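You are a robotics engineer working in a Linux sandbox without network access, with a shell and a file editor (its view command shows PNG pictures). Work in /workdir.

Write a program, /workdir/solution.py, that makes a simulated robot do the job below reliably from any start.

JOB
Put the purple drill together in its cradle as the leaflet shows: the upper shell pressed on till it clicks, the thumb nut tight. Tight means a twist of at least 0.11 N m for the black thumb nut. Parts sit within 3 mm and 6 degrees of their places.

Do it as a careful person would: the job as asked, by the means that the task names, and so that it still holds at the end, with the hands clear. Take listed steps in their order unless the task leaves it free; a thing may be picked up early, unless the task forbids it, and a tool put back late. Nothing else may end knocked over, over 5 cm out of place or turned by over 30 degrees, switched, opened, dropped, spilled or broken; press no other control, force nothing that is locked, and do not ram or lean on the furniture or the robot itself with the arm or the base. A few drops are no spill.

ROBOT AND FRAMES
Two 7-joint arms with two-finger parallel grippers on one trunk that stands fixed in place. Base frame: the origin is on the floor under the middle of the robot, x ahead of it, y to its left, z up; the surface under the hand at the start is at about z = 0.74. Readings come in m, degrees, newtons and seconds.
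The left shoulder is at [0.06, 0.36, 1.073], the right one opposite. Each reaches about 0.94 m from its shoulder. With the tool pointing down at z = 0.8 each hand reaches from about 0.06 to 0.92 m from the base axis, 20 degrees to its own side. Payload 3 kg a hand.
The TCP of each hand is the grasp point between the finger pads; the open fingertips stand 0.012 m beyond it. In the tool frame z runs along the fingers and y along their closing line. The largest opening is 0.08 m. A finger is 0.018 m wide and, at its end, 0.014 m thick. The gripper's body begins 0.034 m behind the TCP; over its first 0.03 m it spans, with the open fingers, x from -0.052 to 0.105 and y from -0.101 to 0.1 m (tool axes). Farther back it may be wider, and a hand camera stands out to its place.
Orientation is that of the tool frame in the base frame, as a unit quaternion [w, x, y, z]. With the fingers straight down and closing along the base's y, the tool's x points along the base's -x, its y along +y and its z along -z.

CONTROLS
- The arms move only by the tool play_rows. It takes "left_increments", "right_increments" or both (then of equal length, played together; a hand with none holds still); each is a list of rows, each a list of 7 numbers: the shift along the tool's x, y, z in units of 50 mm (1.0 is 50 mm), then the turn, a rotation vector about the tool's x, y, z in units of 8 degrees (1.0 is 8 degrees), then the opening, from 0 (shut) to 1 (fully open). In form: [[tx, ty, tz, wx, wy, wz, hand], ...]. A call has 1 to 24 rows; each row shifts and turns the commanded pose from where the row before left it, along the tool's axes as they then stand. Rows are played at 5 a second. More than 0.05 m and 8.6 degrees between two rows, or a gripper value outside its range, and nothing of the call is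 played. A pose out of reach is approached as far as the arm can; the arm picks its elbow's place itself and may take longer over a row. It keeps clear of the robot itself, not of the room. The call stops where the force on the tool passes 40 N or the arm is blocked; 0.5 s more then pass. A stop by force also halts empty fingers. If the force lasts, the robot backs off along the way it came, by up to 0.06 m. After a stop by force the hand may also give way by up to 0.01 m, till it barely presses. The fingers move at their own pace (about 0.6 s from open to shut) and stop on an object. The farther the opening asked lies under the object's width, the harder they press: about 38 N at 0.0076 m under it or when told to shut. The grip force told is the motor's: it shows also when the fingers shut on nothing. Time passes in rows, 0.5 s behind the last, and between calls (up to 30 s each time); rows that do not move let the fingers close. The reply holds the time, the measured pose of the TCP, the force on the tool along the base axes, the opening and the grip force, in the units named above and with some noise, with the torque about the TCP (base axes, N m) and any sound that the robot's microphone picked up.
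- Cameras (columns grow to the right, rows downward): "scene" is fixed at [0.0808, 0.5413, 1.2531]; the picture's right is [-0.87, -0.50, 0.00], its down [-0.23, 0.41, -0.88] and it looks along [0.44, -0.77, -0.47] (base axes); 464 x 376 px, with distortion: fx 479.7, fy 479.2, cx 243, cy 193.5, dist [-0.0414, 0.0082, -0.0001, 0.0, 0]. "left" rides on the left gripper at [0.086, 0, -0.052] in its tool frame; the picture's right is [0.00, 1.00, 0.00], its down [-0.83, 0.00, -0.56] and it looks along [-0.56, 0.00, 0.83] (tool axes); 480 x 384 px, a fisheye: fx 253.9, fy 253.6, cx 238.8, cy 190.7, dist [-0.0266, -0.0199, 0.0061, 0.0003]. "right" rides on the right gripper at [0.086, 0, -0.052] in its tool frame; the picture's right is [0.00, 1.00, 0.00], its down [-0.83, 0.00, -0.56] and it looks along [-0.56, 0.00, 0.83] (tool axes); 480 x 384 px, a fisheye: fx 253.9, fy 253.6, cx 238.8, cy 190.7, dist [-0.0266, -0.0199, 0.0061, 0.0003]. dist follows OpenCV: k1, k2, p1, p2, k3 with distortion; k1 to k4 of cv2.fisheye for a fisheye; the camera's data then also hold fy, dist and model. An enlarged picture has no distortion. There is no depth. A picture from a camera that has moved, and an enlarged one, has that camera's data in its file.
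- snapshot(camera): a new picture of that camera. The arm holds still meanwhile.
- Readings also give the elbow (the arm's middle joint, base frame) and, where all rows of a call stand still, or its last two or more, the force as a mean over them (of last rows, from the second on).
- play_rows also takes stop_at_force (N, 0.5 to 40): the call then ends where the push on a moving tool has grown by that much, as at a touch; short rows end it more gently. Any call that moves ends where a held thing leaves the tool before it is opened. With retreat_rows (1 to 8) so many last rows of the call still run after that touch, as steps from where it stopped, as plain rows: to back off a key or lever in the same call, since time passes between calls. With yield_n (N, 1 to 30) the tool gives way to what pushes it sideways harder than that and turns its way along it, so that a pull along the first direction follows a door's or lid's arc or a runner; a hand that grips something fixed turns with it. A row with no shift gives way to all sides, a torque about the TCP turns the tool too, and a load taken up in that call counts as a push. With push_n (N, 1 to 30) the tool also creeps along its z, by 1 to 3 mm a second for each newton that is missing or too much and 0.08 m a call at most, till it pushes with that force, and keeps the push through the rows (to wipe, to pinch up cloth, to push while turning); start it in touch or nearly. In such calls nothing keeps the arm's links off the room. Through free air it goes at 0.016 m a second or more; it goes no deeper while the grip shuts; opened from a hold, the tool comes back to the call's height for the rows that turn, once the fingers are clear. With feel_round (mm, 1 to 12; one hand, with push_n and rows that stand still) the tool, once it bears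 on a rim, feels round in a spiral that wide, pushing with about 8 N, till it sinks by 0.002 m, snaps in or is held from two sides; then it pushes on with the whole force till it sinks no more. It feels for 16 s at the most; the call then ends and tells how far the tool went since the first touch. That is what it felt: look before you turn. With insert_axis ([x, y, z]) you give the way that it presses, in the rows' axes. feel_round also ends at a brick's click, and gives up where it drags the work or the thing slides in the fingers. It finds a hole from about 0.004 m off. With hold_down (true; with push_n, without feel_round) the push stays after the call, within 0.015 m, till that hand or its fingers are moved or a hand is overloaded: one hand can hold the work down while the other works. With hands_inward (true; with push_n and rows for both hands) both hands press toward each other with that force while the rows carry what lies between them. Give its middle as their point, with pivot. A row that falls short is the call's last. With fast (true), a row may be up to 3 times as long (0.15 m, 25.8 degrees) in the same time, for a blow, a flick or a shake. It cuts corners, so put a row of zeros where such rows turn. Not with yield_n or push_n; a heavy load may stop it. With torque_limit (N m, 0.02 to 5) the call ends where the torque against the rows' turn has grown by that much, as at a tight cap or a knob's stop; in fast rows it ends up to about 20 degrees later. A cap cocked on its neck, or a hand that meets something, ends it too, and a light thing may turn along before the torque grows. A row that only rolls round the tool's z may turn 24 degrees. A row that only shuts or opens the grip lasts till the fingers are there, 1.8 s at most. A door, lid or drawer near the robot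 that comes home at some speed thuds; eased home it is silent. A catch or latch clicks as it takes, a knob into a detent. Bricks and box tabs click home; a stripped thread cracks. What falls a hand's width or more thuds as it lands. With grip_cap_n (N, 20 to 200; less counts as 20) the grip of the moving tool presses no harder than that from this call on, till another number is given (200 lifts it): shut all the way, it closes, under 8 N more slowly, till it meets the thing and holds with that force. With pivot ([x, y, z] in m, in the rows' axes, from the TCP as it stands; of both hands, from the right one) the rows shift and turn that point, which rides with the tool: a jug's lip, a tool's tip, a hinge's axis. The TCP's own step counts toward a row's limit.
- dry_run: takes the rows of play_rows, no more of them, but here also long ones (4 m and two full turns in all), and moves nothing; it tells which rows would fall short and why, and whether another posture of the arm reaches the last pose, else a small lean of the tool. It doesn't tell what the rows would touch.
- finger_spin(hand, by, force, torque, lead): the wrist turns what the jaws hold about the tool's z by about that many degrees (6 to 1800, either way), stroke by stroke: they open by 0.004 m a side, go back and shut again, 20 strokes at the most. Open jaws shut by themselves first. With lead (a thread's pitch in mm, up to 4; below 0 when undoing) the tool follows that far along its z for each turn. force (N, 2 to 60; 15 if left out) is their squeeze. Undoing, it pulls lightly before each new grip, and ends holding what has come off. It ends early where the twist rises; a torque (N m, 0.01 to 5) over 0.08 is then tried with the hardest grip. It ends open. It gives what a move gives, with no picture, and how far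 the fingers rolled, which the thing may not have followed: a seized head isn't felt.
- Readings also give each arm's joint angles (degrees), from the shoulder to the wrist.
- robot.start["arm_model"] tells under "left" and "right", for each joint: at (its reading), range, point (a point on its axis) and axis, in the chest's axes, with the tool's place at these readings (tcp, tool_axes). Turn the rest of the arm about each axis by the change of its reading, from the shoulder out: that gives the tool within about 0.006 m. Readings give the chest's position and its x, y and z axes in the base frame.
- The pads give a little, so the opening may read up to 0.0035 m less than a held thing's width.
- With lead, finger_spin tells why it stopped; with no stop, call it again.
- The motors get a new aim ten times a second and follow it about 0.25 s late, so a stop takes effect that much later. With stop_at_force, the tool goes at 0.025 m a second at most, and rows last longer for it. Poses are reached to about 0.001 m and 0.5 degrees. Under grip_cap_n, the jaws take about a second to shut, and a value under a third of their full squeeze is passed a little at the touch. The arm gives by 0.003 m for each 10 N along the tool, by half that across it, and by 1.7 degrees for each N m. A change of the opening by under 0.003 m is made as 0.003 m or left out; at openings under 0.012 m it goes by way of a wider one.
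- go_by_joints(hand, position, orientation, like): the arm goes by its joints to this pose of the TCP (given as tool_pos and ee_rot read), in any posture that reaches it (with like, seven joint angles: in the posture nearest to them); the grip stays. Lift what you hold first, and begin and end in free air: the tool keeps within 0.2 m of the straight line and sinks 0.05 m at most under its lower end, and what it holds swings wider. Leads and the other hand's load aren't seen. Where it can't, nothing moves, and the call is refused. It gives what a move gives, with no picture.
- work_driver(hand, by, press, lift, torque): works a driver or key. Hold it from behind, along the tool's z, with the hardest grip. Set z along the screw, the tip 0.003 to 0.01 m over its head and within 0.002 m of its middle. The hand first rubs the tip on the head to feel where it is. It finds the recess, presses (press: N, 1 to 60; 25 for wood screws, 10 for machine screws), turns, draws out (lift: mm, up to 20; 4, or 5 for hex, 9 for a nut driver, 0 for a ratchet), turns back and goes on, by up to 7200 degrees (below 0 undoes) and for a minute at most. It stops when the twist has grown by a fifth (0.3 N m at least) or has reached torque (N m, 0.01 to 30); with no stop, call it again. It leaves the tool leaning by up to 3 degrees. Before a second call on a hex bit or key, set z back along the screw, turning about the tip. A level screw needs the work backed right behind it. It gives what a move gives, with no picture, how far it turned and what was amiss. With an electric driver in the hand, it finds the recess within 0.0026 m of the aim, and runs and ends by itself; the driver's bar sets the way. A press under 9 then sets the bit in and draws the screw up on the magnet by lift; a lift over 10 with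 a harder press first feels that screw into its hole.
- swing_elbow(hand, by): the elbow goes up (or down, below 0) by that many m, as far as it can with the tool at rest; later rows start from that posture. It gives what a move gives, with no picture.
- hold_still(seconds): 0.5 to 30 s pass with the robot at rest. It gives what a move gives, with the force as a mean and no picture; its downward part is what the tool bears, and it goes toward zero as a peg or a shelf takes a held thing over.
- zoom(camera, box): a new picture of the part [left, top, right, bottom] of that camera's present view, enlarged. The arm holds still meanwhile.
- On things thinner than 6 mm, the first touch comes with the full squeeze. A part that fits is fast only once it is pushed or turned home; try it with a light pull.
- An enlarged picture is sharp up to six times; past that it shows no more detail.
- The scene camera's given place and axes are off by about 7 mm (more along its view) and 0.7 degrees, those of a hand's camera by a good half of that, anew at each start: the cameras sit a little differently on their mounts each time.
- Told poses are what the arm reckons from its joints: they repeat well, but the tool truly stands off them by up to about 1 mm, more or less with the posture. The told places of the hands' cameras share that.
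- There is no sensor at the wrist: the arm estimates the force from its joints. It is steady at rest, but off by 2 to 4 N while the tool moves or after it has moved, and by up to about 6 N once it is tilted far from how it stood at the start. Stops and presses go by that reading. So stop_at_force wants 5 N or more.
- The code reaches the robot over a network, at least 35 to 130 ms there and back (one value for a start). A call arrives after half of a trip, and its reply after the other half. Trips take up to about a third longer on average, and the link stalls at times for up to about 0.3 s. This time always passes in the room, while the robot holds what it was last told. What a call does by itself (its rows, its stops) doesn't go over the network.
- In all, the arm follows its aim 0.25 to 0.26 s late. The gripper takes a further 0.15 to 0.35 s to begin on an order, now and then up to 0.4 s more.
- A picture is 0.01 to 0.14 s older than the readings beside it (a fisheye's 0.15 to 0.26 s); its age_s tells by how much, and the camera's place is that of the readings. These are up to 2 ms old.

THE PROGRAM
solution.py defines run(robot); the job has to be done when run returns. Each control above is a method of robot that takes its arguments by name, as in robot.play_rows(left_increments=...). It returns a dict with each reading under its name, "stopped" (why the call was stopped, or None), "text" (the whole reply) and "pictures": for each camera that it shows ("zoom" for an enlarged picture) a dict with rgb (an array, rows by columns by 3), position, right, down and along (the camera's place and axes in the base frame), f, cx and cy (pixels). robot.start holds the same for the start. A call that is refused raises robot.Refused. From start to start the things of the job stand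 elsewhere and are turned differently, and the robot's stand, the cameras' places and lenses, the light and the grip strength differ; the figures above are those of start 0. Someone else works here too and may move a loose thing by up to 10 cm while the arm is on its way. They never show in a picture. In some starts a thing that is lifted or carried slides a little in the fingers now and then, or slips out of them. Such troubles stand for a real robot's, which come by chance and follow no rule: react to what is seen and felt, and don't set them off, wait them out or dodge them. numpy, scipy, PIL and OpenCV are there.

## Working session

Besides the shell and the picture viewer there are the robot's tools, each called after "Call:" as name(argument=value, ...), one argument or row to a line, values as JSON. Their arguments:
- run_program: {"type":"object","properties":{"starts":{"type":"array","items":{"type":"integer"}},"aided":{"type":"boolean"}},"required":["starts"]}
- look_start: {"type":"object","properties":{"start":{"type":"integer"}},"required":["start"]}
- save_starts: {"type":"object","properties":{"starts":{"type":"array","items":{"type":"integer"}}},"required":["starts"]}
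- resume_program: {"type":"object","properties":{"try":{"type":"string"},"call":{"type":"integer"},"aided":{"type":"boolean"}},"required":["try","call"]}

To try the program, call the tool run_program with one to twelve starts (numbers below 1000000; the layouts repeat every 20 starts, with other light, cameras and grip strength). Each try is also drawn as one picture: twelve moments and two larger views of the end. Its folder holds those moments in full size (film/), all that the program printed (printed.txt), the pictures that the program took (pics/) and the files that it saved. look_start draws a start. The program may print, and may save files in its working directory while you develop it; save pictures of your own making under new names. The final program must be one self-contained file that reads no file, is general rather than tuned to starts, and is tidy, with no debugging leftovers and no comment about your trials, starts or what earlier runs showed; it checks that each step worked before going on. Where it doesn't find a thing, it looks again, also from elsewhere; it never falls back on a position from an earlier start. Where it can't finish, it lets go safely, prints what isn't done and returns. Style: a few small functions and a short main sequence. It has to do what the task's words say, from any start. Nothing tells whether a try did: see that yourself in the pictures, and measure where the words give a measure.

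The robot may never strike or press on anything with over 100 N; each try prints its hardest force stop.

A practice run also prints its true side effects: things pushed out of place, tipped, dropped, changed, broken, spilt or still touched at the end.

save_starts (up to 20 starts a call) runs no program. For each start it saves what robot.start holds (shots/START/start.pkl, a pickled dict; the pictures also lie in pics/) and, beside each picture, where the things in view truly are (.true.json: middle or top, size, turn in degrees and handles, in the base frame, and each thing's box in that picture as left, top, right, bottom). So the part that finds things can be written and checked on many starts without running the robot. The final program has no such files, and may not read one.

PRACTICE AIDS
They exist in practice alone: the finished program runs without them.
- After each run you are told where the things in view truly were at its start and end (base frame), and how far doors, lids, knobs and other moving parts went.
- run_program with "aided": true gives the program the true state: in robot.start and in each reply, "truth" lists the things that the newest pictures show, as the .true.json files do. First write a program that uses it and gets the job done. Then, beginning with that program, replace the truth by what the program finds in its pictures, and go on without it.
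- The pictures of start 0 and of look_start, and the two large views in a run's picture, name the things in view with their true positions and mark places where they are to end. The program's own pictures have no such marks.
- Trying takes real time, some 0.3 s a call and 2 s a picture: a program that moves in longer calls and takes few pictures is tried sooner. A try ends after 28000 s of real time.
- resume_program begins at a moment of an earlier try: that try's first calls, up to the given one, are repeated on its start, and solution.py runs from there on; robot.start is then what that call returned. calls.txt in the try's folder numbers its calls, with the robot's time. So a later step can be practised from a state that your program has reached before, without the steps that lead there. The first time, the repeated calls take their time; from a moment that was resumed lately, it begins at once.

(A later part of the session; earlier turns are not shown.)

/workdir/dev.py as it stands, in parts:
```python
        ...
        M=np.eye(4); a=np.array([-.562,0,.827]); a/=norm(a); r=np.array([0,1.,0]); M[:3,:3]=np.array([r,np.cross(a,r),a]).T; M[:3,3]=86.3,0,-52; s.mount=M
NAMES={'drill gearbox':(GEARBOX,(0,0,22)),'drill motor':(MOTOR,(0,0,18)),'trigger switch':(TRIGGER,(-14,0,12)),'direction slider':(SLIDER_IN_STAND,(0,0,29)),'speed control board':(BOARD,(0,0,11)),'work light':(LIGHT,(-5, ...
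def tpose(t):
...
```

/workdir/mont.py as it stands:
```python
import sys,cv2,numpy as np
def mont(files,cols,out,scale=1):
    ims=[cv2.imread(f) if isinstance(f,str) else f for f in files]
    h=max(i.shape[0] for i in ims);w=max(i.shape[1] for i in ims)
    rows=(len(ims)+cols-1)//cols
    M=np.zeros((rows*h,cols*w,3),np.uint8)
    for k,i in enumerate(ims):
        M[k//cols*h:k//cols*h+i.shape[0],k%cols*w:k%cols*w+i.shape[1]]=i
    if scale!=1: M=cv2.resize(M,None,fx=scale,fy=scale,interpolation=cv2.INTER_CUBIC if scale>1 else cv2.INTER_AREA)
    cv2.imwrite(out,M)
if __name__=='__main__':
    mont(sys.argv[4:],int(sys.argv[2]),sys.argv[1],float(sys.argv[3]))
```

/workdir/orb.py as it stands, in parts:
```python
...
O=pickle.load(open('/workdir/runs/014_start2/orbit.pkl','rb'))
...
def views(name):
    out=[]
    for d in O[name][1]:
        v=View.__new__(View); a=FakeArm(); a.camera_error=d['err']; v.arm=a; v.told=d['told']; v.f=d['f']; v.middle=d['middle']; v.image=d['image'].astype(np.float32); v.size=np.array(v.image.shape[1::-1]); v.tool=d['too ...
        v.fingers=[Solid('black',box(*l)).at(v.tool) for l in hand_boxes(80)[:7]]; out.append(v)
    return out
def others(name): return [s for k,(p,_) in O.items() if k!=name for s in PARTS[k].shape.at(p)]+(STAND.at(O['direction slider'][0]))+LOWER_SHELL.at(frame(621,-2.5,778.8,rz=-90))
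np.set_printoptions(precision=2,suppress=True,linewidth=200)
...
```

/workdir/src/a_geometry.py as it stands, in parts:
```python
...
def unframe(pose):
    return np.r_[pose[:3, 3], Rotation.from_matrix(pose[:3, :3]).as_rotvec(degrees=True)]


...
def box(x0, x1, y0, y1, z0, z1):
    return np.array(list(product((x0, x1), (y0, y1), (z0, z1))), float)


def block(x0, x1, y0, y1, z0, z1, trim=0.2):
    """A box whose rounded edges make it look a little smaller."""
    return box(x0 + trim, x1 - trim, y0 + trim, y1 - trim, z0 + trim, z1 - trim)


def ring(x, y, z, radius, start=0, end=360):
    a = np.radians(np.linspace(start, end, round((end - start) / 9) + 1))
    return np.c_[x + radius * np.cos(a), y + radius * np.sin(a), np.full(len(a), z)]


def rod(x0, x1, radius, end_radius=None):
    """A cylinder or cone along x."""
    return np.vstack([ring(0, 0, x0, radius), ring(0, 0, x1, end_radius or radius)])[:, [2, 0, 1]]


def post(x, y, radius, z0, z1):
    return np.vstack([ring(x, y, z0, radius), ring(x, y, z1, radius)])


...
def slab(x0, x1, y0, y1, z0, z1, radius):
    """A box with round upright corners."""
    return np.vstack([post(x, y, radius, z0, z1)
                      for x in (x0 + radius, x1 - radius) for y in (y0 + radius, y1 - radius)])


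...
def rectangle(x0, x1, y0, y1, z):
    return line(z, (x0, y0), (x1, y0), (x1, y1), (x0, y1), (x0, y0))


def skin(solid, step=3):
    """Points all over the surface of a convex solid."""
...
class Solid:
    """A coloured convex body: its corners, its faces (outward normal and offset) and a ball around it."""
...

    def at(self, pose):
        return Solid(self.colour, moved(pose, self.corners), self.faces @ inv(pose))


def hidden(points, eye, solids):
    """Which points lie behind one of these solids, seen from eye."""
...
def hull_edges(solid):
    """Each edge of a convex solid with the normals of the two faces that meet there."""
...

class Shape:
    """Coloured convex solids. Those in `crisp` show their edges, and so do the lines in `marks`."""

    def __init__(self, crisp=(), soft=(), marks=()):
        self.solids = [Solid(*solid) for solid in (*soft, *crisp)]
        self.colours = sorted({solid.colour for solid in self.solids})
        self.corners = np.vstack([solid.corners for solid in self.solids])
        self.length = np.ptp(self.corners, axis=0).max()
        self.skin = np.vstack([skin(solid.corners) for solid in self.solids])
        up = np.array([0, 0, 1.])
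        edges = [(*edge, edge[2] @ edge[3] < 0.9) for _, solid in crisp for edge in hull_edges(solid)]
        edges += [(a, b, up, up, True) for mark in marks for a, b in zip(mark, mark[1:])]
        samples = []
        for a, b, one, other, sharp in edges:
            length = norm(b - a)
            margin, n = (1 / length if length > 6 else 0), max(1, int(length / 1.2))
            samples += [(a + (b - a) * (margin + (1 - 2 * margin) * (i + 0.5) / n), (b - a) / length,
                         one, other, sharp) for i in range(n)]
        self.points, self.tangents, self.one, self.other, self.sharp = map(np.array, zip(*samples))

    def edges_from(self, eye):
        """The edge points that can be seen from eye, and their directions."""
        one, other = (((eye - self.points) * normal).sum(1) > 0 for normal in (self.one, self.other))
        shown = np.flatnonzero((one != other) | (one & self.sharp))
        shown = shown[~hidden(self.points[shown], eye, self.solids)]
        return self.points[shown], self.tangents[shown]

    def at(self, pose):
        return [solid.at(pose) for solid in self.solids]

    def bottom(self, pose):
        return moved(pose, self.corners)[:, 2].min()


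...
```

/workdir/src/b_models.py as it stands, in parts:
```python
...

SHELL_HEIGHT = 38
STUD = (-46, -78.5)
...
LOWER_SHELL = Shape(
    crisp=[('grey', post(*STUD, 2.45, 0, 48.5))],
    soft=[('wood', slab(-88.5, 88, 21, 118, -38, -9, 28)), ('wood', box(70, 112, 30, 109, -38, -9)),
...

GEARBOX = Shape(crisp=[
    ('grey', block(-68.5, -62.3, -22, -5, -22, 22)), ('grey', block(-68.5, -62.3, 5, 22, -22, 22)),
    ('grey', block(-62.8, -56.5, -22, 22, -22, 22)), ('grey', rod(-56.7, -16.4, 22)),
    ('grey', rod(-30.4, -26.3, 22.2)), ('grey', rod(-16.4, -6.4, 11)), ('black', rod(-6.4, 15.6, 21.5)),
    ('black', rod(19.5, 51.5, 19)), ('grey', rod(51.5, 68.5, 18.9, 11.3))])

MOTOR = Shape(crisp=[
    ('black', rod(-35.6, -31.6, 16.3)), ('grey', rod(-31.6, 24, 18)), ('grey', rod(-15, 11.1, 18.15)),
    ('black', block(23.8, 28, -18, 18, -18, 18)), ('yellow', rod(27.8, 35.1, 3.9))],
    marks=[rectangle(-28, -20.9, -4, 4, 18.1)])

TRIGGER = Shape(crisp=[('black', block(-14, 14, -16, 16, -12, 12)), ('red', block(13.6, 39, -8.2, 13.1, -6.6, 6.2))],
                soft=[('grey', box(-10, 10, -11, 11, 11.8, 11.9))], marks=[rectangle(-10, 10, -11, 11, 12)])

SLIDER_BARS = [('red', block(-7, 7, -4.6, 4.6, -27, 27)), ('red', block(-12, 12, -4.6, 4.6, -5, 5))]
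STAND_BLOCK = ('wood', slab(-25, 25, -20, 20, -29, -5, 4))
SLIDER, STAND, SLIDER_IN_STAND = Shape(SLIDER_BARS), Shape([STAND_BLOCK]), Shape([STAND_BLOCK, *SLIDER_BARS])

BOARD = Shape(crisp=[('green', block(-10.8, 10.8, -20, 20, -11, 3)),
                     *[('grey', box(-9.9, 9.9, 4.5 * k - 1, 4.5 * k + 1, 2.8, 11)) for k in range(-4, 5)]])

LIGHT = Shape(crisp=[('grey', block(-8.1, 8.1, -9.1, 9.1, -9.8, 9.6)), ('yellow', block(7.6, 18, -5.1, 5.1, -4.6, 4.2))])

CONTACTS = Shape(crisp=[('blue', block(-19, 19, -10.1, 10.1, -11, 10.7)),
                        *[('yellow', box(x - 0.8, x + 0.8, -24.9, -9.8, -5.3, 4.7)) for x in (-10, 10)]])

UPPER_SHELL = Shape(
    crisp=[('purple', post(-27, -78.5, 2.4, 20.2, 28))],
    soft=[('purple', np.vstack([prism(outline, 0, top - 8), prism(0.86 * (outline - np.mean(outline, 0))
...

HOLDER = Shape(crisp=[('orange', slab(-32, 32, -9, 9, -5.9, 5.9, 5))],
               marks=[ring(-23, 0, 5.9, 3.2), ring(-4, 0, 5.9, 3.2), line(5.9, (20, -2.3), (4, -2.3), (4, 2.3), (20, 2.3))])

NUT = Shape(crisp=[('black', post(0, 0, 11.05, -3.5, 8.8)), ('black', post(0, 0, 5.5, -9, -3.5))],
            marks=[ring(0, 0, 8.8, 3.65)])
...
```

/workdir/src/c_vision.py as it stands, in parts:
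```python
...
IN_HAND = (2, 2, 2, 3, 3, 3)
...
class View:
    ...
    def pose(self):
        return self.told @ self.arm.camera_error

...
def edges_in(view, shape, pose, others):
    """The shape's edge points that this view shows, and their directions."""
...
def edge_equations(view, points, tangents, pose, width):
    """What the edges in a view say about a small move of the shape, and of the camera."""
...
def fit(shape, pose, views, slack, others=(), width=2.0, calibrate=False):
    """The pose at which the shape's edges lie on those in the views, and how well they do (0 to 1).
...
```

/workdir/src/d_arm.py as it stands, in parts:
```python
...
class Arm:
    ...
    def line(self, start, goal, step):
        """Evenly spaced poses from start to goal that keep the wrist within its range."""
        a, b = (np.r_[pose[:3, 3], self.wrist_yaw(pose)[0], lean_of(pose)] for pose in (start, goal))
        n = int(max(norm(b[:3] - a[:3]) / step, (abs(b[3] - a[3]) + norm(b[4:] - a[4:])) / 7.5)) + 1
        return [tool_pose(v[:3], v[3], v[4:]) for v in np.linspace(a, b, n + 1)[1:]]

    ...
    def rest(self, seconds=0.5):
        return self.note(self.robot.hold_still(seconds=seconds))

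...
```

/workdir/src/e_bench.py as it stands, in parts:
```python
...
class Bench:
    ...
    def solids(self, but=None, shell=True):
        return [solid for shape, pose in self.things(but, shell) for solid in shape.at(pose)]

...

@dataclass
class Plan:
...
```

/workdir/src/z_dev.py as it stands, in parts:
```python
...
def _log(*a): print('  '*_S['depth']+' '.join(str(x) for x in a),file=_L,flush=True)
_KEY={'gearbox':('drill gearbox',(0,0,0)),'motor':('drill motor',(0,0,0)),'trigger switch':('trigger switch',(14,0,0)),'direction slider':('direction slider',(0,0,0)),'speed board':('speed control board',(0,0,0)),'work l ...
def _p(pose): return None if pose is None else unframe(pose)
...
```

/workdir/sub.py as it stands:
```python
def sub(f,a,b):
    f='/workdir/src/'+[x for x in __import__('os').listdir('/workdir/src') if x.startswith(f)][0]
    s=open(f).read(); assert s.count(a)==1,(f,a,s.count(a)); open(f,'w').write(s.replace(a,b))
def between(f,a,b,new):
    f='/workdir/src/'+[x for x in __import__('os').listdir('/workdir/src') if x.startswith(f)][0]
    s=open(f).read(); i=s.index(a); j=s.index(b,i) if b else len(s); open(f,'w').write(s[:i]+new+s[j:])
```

View /workdir/tmp/o_gearbox.png

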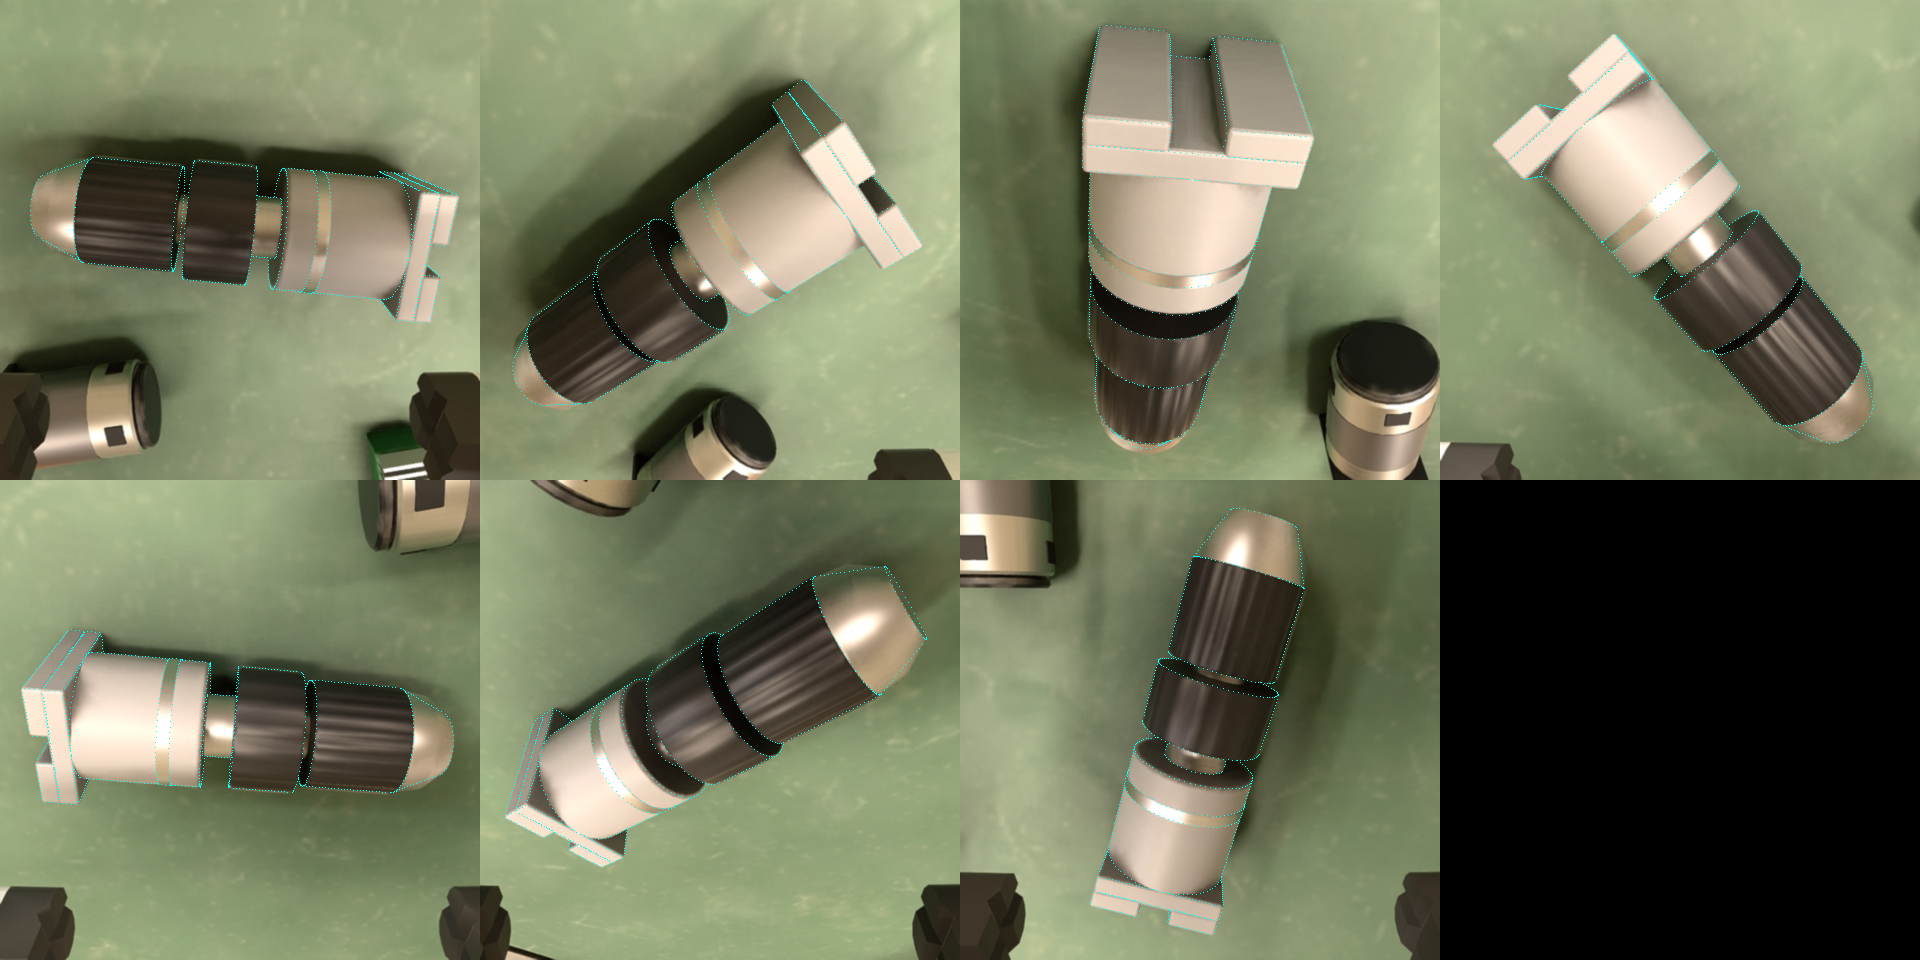

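View /workdir/tmp/o_slider.png

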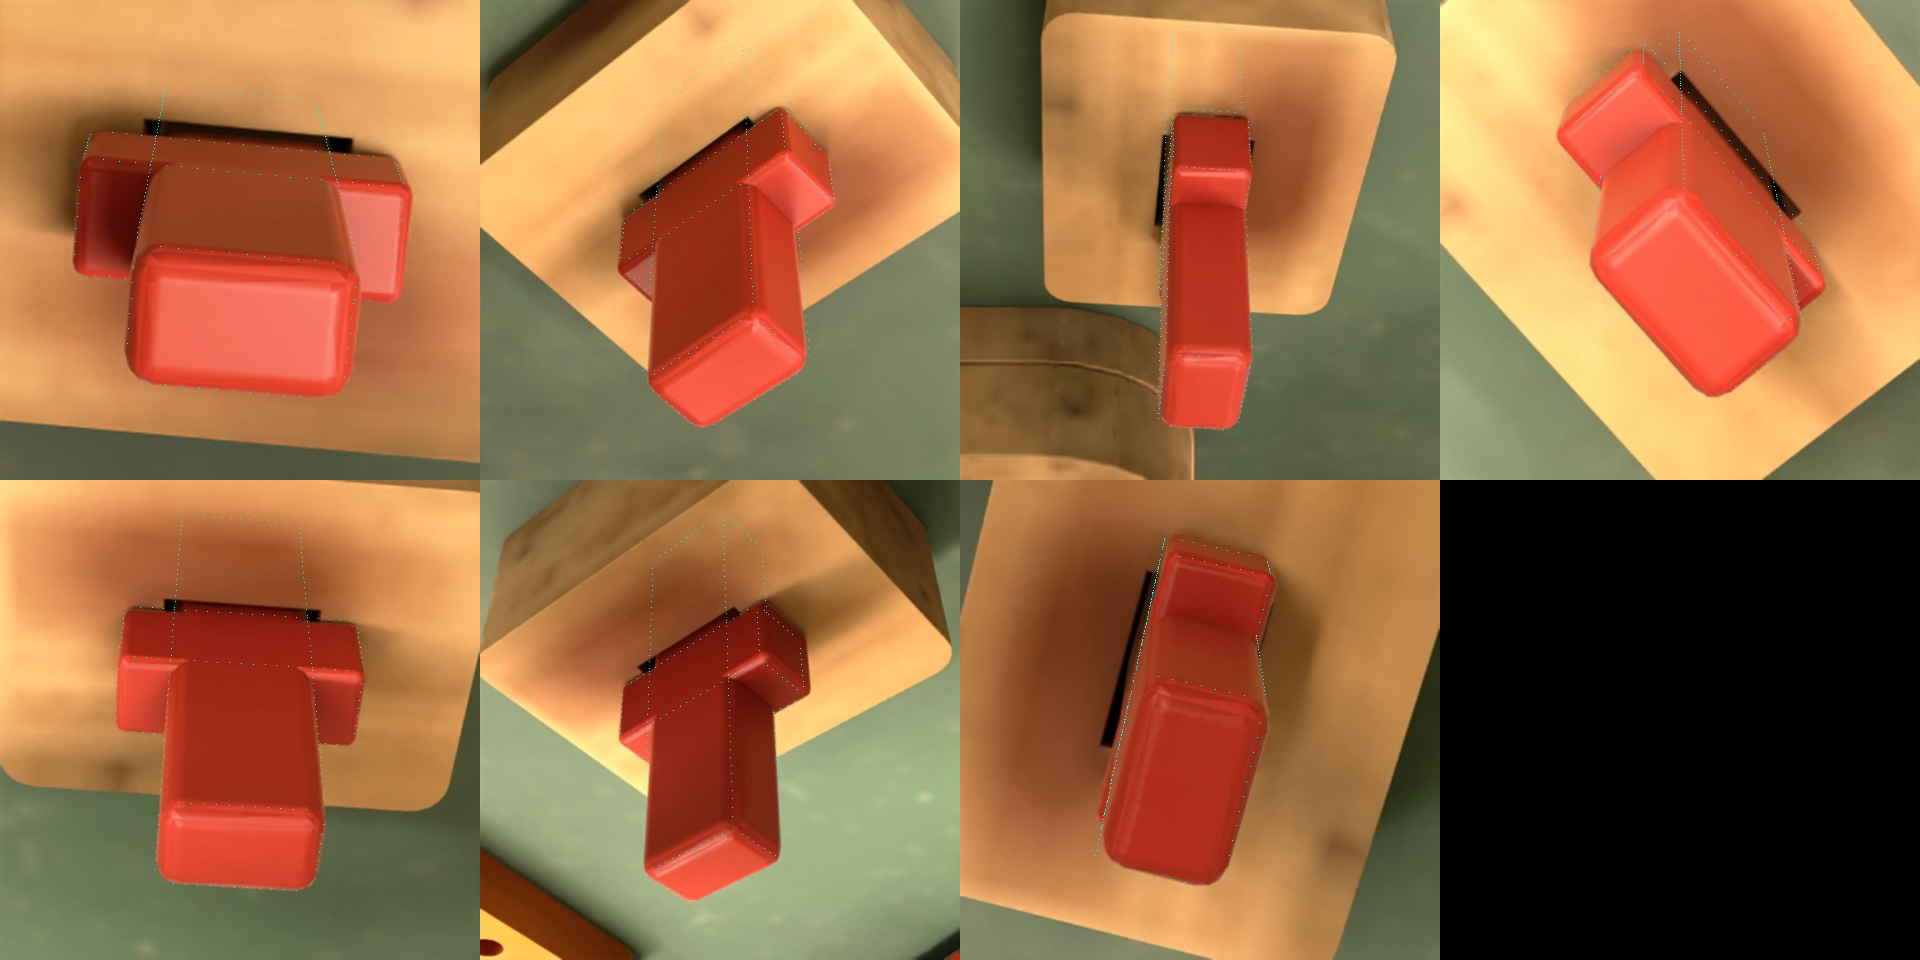

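```bash
cd /workdir && python - <<'E'
import cv2
from mont import mont
ims=[]
for n,ks in (('motor',(1,5)),('switch',(1,5)),('board',(1,4)),('light',(3,5)),('block',(1,2)),('nut',(1,5))):
    im=cv2.imread(f'tmp/o_{n}.png')
    for k in ks: ims.append(im[k//4*480:k//4*480+480,k%4*480:k%4*480+480])
mont(ims,4,'tmp/a.png',.9)
E
```

```text
(no output)
```

View /workdir/tmp/a.png

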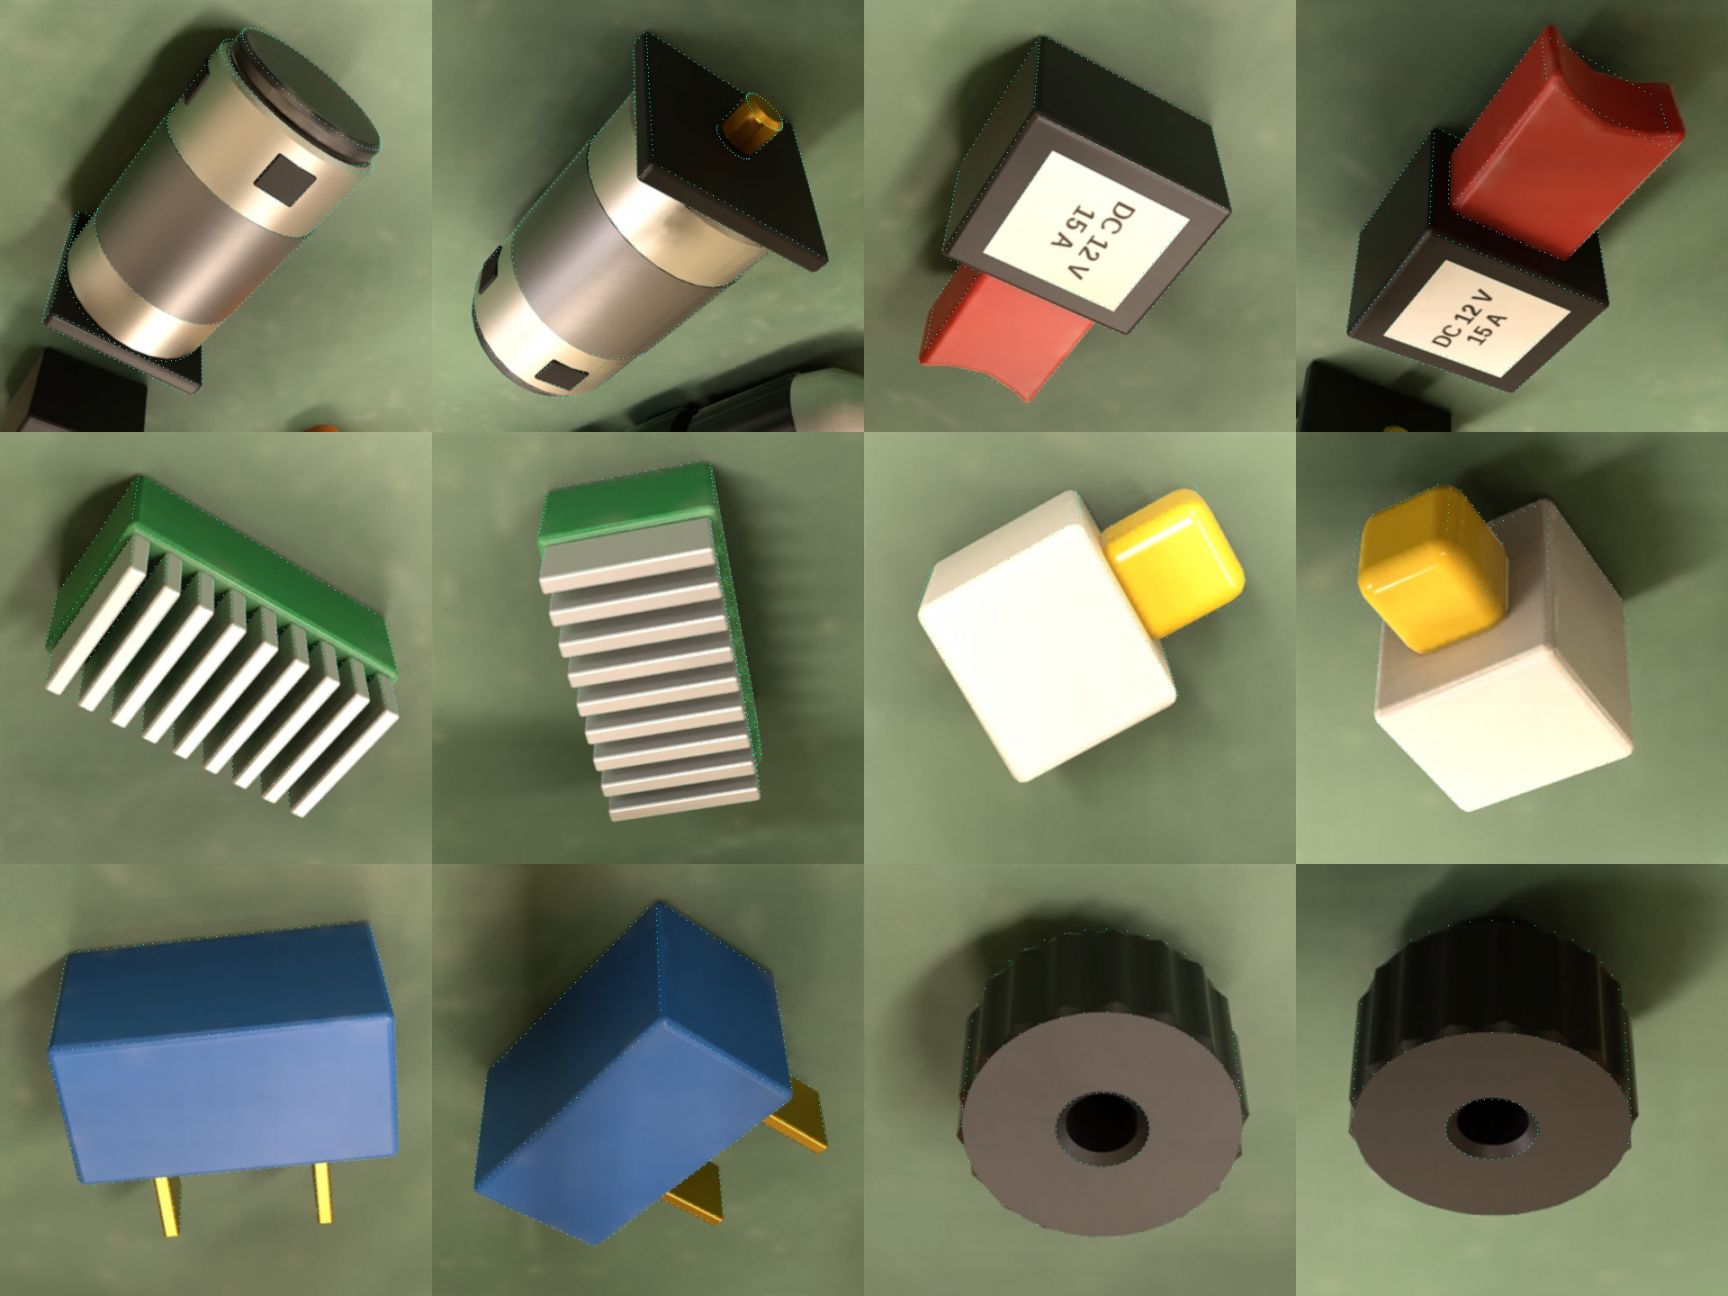

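```bash
cd /workdir && python - <<'E'
from sub import *
between('a','def block(','def ring(','')
between('a','class Shape:','    def at(self, pose):\n        return [solid','''class Shape:
    """Coloured convex solids. Those in `crisp` show their edges, rounded by a radius; so do the lines in `marks`."""

    def __init__(self, crisp=(), soft=(), marks=()):
        self.solids = [Solid(*solid[:2]) for solid in (*soft, *crisp)]
        self.colours = sorted({solid.colour for solid in self.solids})
        self.corners = np.vstack([solid.corners for solid in self.solids])
        self.length = np.ptp(self.corners, axis=0).max()
        self.skin = np.vstack([skin(solid.corners) for solid in self.solids])
        up = np.array([0, 0, 1.])
        edges = [(*edge, edge[2] @ edge[3] < 0.9, radius) for _, solid, radius in crisp for edge in hull_edges(solid)]
        edges += [(a, b, up, up, True, 0) for mark in marks for a, b in zip(mark, mark[1:])]
        samples = []
        for a, b, *rest in edges:
            length = norm(b - a)
            margin, n = (max(1, rest[-1]) / length if length > 6 else 0), max(1, int(length / 1.2))
            samples += [(a + (b - a) * (margin + (1 - 2 * margin) * (i + 0.5) / n), (b - a) / length, *rest)
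                        for i in range(n)]
        self.points, self.tangents, self.one, self.other, self.sharp, self.radii = map(np.array, zip(*samples))

    def edges_from(self, eye):
        """The edge points that can be seen from eye, and their directions."""
        one, other = (((eye - self.points) * normal).sum(1) > 0 for normal in (self.one, self.other))
        shown = np.flatnonzero((one != other) | (one & self.sharp))
        shown = shown[~hidden(self.points[shown], eye, self.solids)]
        points, tangents, out = self.points[shown], self.tangents[shown], (self.one + self.other)[shown]
        across = np.cross(tangents, points - eye)
        bulge = np.where((one != other)[shown, None], across * (across * out).sum(1, keepdims=True), out)
        inward = 2 * out / (out ** 2).sum(1, keepdims=True)
        return points + self.radii[shown, None] * (bulge / norm(bulge, axis=1, keepdims=True) - inward), tangents

''')
between('b',"GEARBOX = Shape","UPPER_SHELL = ",'''GEARBOX = Shape(crisp=[
    ('grey', box(-68.5, -62.5, -22, -5, -22, 22), 0.8), ('grey', box(-68.5, -62.5, 5, 22, -22, 22), 0.8),
    ('grey', box(-62.5, -56.5, -22, 22, -22, 22), 0.8), ('grey', rod(-56.5, -16.5, 22), 0),
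    ('grey', rod(-30.5, -26.5, 22.2), 0), ('grey', rod(-16.5, -6.5, 11), 0), ('black', rod(-6.5, 15.5, 21.5), 0),
    ('black', rod(19.5, 51.5, 19), 0), ('grey', rod(51.5, 68.5, 18.9, 11.3), 0)])

MOTOR = Shape(crisp=[
    ('black', rod(-35.6, -31.6, 16.3), 0), ('grey', rod(-31.6, 24, 18), 0), ('grey', rod(-15, 11.1, 18.15), 0),
    ('black', box(24, 28, -18, 18, -18, 18), 0.8), ('yellow', rod(28, 35.1, 3.9), 0)],
    marks=[rectangle(-28, -20.9, -4, 4, 18.1)])

TRIGGER = Shape(crisp=[('black', box(-14, 14, -16, 16, -12, 12), 1), ('red', box(13, 39, -8.2, 13.1, -6.6, 6.2), 1)],
                soft=[('grey', box(-10, 10, -11, 11, 11.8, 11.9))], marks=[rectangle(-10, 10, -11, 11, 12)])

SLIDER_BARS = [('red', box(-7, 7, -4.5, 4.5, -27, 27), 1.5), ('red', box(-12, 12, -4.5, 4.5, -5, 5), 1)]
STAND_BLOCK = ('wood', slab(-25, 25, -20, 20, -29, -5, 4), 0)
SLIDER, STAND, SLIDER_IN_STAND = Shape(SLIDER_BARS), Shape([STAND_BLOCK]), Shape([STAND_BLOCK, *SLIDER_BARS])

BOARD = Shape(crisp=[('green', box(-11, 11, -20, 20, -11, 3), 1),
                     *[('grey', box(-10, 10, 4.5 * k - 1, 4.5 * k + 1, 2.8, 11), 0.3) for k in range(-4, 5)]])

LIGHT = Shape(crisp=[('grey', box(-8, 8, -9, 9, -10, 10), 1), ('yellow', box(7, 18, -5, 5, -4.5, 4.5), 1.5)])

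CONTACTS = Shape(crisp=[('blue', box(-19, 19, -10, 10, -11, 11), 1),
                        *[('yellow', box(x - 0.8, x + 0.8, -25, -10, -5, 5), 0) for x in (-10, 10)]])

''')
sub('b',"post(*STUD, 2.45, 0, 48.5))]","post(*STUD, 2.45, 0, 48.5), 0)]")
sub('b',"post(-27, -78.5, 2.4, 20.2, 28))]","post(-27, -78.5, 2.4, 20.2, 28), 0)]")
sub('b',"slab(-32, 32, -9, 9, -5.9, 5.9, 5))]","slab(-32, 32, -9, 9, -5.9, 5.9, 5), 0)]")
sub('b',"[('black', post(0, 0, 11.05, -3.5, 8.8)), ('black', post(0, 0, 5.5, -9, -3.5))]","[('black', post(0, 0, 11.05, -3.5, 8.8), 0), ('black', post(0, 0, 5.5, -9, -3.5), 0)]")
E
cat > opt.py <<'E'
from orb import *
import dev,sys
dev.skin=lambda s:s
M={
'gearbox':(dict(rf=.8,rb=22,xb=-16.5,r0=0.3,b0=-30.5,b1=-26.5,rr=22.2,rn=11,c0=-6.5,c1=15.5,rc=21.5,s0=19.5,s1=51.5,rs=19,n0=18.5,n1=11.3,xn=68.5,nm=16.5,sl=5),lambda p:Shape(crisp=[
    ('grey', box(-68.5, -62.5, -22, -p.sl, -22, 22), p.rf), ('grey', box(-68.5, -62.5, p.sl, 22, -22, 22), p.rf),
    ('grey', box(-62.5, -56.5, -22, 22, -22, 22), p.rf), ('grey', rod(-56.5, p.xb, p.rb), p.r0),
    ('grey', rod(p.b0, p.b1, p.rr), 0), ('grey', rod(p.xb, p.c0, p.rn), 0), ('black', rod(p.c0, p.c1, p.rc), 0),
    ('black', rod(p.s0, p.s1, p.rs), 0), ('grey', np.vstack([rod(p.s1, 60, p.n0, p.nm),rod(60,p.xn,p.nm,p.n1)]), 0)])),
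'motor':(dict(x0=-35.6,r0=16.3,e0=.5,x1=-31.6,r1=18,e1=.5,b0=-15,b1=11.1,rb=18.15,rf=.8,xp=35.1,rp=3.9,ep=.3,m0=-28,m1=-20.9,mw=4),lambda p:Shape(crisp=[
    ('black', rod(p.x0, p.x1, p.r0), p.e0), ('grey', rod(p.x1, 24, p.r1), p.e1), ('grey', rod(p.b0, p.b1, p.rb), 0),
    ('black', box(24, 28, -18, 18, -18, 18), p.rf), ('yellow', rod(28, p.xp, p.rp), p.ep)],marks=[rectangle(p.m0, p.m1, -p.mw, p.mw, 18.1)])),
'trigger switch':(dict(r=1,x=39,y0=-8.2,y1=13.1,z=6.4,rb=1,lx=10,ly=11,lz=12),lambda p:Shape(crisp=[('black', box(-14, 14, -16, 16, -12, 12), p.r), ('red', box(13, p.x, p.y0, p.y1, -p.z, p.z), p.rb)],marks=[rectangle(-p.lx, p.lx, -p.ly, p.ly, p.lz)])),
'direction slider':(dict(x=7,y=4.5,z=27,r=1.5,X=12,Y=4.5,Z=5,R=1,sx=25,sy=20,sz=-5,sr=4,se=.5),lambda p:Shape([('red', box(-p.x, p.x, -p.y, p.y, -27, p.z), p.r), ('red', box(-p.X, p.X, -p.Y, p.Y, -p.Z, p.Z), p.R),('wood', slab(-p.sx, p.sx, -p.sy, p.sy, -29, p.sz, p.sr), p.se)])),
'speed board':(dict(x=11,y=20,z=3,r=1,fx=10,p=4.5,t=1,fr=.3),lambda p:Shape(crisp=[('green', box(-p.x, p.x, -p.y, p.y, -11, p.z), p.r),*[('grey', box(-p.fx, p.fx, p.p * k - p.t, p.p * k + p.t, 2.8, 11), p.fr) for k in range(-4, 5)]])),
'work light':(dict(x=8,y=9,z=10,r=1,X=18,Y=5,Z=4.5,R=1.5),lambda p:Shape(crisp=[('grey', box(-p.x, p.x, -p.y, p.y, -p.z, p.z), p.r), ('yellow', box(7, p.X, -p.Y, p.Y, -p.Z, p.Z), p.R)])),
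'contact block':(dict(x=19,y=10,z=11,r=1,X=10,t=.8,Y=25,Z=5),lambda p:Shape(crisp=[('blue', box(-p.x, p.x, -p.y, p.y, -p.z, p.z), p.r),*[('yellow', box(x - p.t, x + p.t, -p.Y, -10, -p.Z, p.Z), 0) for x in (-p.X, p.X)]])),
'bit holder':(dict(x=32,y=9,z=6,c=5,r=.3,h0=-23,h1=-4,rh=3.2,s0=4,s1=20,sw=2.3),lambda p:Shape(crisp=[('orange', slab(-p.x, p.x, -p.y, p.y, -p.z, p.z, p.c), p.r)],marks=[ring(p.h0, 0, p.z, p.rh), ring(p.h1, 0, p.z, p.rh), line(p.z, (p.s1, -p.sw), (p.s0, -p.sw), (p.s0, p.sw), (p.s1, p.sw))])),
'thumb nut':(dict(r=11.05,z0=-3.5,z1=9,e=.3,rh=3.65,rt=10.8),lambda p:Shape(crisp=[('black', np.vstack([post(0, 0, p.r, p.z0, p.z1-1),ring(0,0,p.z1,p.rt)]), 0), ('black', post(0, 0, 5.5, -9, p.z0), 0)],marks=[ring(0, 0, p.z1, p.rh)])),
}
from types import SimpleNamespace as NS
def cost(sh,V,P,ot):
    c=n=0
    for v,p in zip(V,P):
        pts,tan=edges_in(v,sh,p,ot); _,off,m=edge_equations(v,pts,tan,p,.3)
        s=v.f/norm(v.pose[:3,3]-p[:3,3]); c+=(np.sqrt(m)*np.exp(-.5*(off/s/.2)**2)).sum(); n+=len(m)
    return -c/n
for name in M:
    if not any(a in name for a in sys.argv[1:]): continue
    par,make=M[name]; V=views(name); pose=O[name][0]
    ot=[s for s in others(name) if norm(s.centre-pose[:3,3])<120 and not('slider' in name and s.colour=='wood')]
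    for step in .4,.2,.2,.1,.1:
        sh=make(NS(**par)); pose,m=fit(sh,pose,V,(3,3,2,.1,.1,3),ot,1.2)
        P=[fit(sh,pose,[v],(.4,.4,.1,.05,.05,.3),ot,.6)[0] for v in V]; best=cost(sh,V,P,ot)
        for k in par:
            for d in step,-step:
                ok=0
                for _ in range(4):
                    q=dict(par); q[k]=round(q[k]+d,2); c=cost(make(NS(**q)),V,P,ot)
                    if c<best-1e-4: best,par,ok=c,q,1
                    else: break
                if ok: break
    sh=make(NS(**par))
    print(name,par,round(best,3),unframe(pose))
    print('   depth',[float(np.round(norm((inv(v.pose)@fit(sh,pose,[v],IN_HAND,ot,1)[0])[:3,3])-norm((inv(v.pose)@pose)[:3,3]),1)) for v in V],flush=True)
E
export OMP_NUM_THREADS=1; python opt.py gearbox light block nut > tmp/o1 2>&1 & python opt.py motor switch slider board holder > tmp/o2 2>&1; wait; cat tmp/o1 tmp/o2
```

```text
gearbox {'rf': 0.4, 'rb': 22, 'xb': -16.2, 'r0': 0.6, 'b0': -30.4, 'b1': -26.2, 'rr': 22.2, 'rn': 11, 'c0': -6.4, 'c1': 15.7, 'rc': 21.3, 's0': 19.6, 's1': 51.6, 'rs': 19.2, 'n0': 19.1, 'n1': 11.5, 'xn': 68.6, 'nm': 17.4, 'sl': 5.4} -0.555 [ 738.63 -333.62  761.7     0.03   -0.03   84.03]
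   depth [0.2, 0.2, 0.2, 0.3, -0.2, -0.0, 0.1]
work light {'x': 8, 'y': 9, 'z': 9.9, 'r': 0.8, 'X': 18, 'Y': 5, 'Z': 4.8, 'R': 1.7} -0.767 [ 466.86 -339.98  749.98   -0.24   -0.34  164.37]
   depth [-0.6, -0.3, 0.2, -0.5, -0.4, 0.7, -0.4]
contact block {'x': 19, 'y': 10, 'z': 11, 'r': 1, 'X': 10, 't': 0.9, 'Y': 24.9, 'Z': 5} -0.77 [ 429.05   15.15  750.76    0.32   -0.24 -128.47]
   depth [0.3, 0.0, -0.2, -0.0, -0.3, -0.1]
thumb nut {'r': 10.75, 'z0': -3.6, 'z1': 9, 'e': 0.3, 'rh': 3.65, 'rt': 11.0} -0.658 [ 493.91 -289.75  748.92   -0.14    0.05  117.09]
   depth [-0.2, 0.0, 0.3, -0.9, -0.4, -0.3, -1.3]
motor {'x0': -35.8, 'r0': 16.1, 'e0': 0.5, 'x1': -31.2, 'r1': 18, 'e1': 0.9, 'b0': -15, 'b1': 11.1, 'rb': 18.35, 'rf': 1.0, 'xp': 35.1, 'rp': 3.9, 'ep': -0.1, 'm0': -27.9, 'm1': -20.9, 'mw': 4} -0.667 [ 656.18 -266.02  757.82   -0.09   -0.13   99.38]
   depth [0.1, -0.1, 0.2, -0.2, 0.1, -0.3, 1.3]
trigger switch {'r': 1.1, 'x': 38.6, 'y0': -8.2, 'y1': 13.1, 'z': 6.4, 'rb': 1.4, 'lx': 10, 'ly': 11, 'lz': 12.2} -0.758 [ 629.15 -188.47  751.91    0.06   -0.08  103.69]
   depth [0.0, -0.3, -0.4, -0.3, -0.5, -0.3, 0.3]
direction slider {'x': 7, 'y': 4.4, 'z': 27.1, 'r': 1.9, 'X': 12, 'Y': 4.5, 'Z': 5.1, 'R': 1.1, 'sx': 25, 'sy': 20, 'sz': -5, 'sr': 4, 'se': 0.0} -0.749 [ 501.44 -123.73  768.77    0.08   -0.22   84.92]
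   depth [-0.1, -0.0, -0.3, -0.0, 0.1, -0.1, -0.2]
speed board {'x': 11, 'y': 20, 'z': 3.1, 'r': 0.7, 'fx': 9.9, 'p': 4.5, 't': 1, 'fr': -0.2} -0.803 [ 617.3  -410.31  750.63    0.08   -0.03  101.18]
   depth [0.7, 0.6, 0.2, 0.8, -0.3, 0.4, 0.2]
bit holder {'x': 32, 'y': 9, 'z': 6, 'c': 5, 'r': 0.1, 'h0': -23, 'h1': -4, 'rh': 3.2, 's0': 4, 's1': 20.4, 'sw': 2.8} -0.912 [ 537.75 -219.13  745.97    0.43   -0.14   -8.98]
   depth [0.2, 0.2, 0.1, 0.2, 0.1, 0.2, 0.2]
```

```bash
cd /workdir && grep "^cal" runs/013_start2/log.txt; python - <<'E'
from sub import *
between('b',"GEARBOX = Shape","UPPER_SHELL = ",'''GEARBOX = Shape(crisp=[
    ('grey', box(-68.5, -62.5, -22, -5.4, -22, 22), 0.5), ('grey', box(-68.5, -62.5, 5.4, 22, -22, 22), 0.5),
    ('grey', box(-62.5, -56.5, -22, 22, -22, 22), 0.5), ('grey', rod(-56.5, -16.2, 22), 0.6),
    ('grey', rod(-30.4, -26.3, 22.2), 0), ('grey', rod(-16.2, -6.4, 11), 0), ('black', rod(-6.4, 15.7, 21.3), 0),
    ('black', rod(19.6, 51.6, 19.2), 0), ('grey', np.vstack([rod(51.6, 60, 19, 17.4), rod(60, 68.6, 17.4, 11.5)]), 0)])

MOTOR = Shape(crisp=[
    ('black', rod(-35.8, -31.2, 16.1), 0.5), ('grey', rod(-31.2, 24, 18), 0.9), ('grey', rod(-15, 11.1, 18.3), 0),
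    ('black', box(24, 28, -18, 18, -18, 18), 1), ('yellow', rod(28, 35.1, 3.9), 0)],
    marks=[rectangle(-27.9, -20.9, -4, 4, 18.1)])

TRIGGER = Shape(crisp=[('black', box(-14, 14, -16, 16, -12, 12), 1.1), ('red', box(13, 38.6, -8.2, 13.1, -6.4, 6.4), 1.4)],
                soft=[('grey', box(-10, 10, -11, 11, 11.8, 11.9))], marks=[rectangle(-10, 10, -11, 11, 12.2)])

SLIDER_BARS = [('red', box(-7, 7, -4.45, 4.45, -27, 27), 1.9), ('red', box(-12, 12, -4.5, 4.5, -5, 5), 1.1)]
STAND_BLOCK = ('wood', slab(-25, 25, -20, 20, -29, -5, 4), 0)
SLIDER, STAND, SLIDER_IN_STAND = Shape(SLIDER_BARS), Shape([STAND_BLOCK]), Shape([STAND_BLOCK, *SLIDER_BARS])

BOARD = Shape(crisp=[('green', box(-11, 11, -20, 20, -11, 3), 0.7),
                     *[('grey', box(-10, 10, 4.5 * k - 1, 4.5 * k + 1, 2.8, 11), 0) for k in range(-4, 5)]])

LIGHT = Shape(crisp=[('grey', box(-8, 8, -9, 9, -10, 10), 0.8), ('yellow', box(7, 18, -5, 5, -4.8, 4.8), 1.7)])

CONTACTS = Shape(crisp=[('blue', box(-19, 19, -10, 10, -11, 11), 1),
                        *[('yellow', box(x - 0.9, x + 0.9, -25, -10, -5, 5), 0) for x in (-10, 10)]])

''')
between('b',"HOLDER = Shape","@dataclass",'''HOLDER = Shape(crisp=[('orange', slab(-32, 32, -9, 9, -6, 6, 5), 0)],
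               marks=[ring(-23, 0, 6, 3.2), ring(-4, 0, 6, 3.2), line(6, (20.4, -2.8), (4, -2.8), (4, 2.8), (20.4, 2.8))])

NUT = Shape(crisp=[('black', post(0, 0, 10.95, -3.6, 9), 0), ('black', post(0, 0, 5.5, -9, -3.6), 0)],
            marks=[ring(0, 0, 9, 3.65)])


''')
sub('b','SHELL_HEIGHT = 38','SHELL_HEIGHT = 39')
E
python orb.py upper | head -1
```

```text
cal left [1.76, 0.05, -1.42, -0.44, 0.24, -0.61] [620.63, -2.81, 779.47, 0.16, -0.05, -90.06]
cal right [-0.39, -1.44, -2.65, 0.19, -0.11, 0.27] [620.82, -2.44, 778.96, 0.12, 0.02, -90.24]
upper shell [471.96 230.67 740.76  -0.24   0.42 118.29] 0.52 7
```

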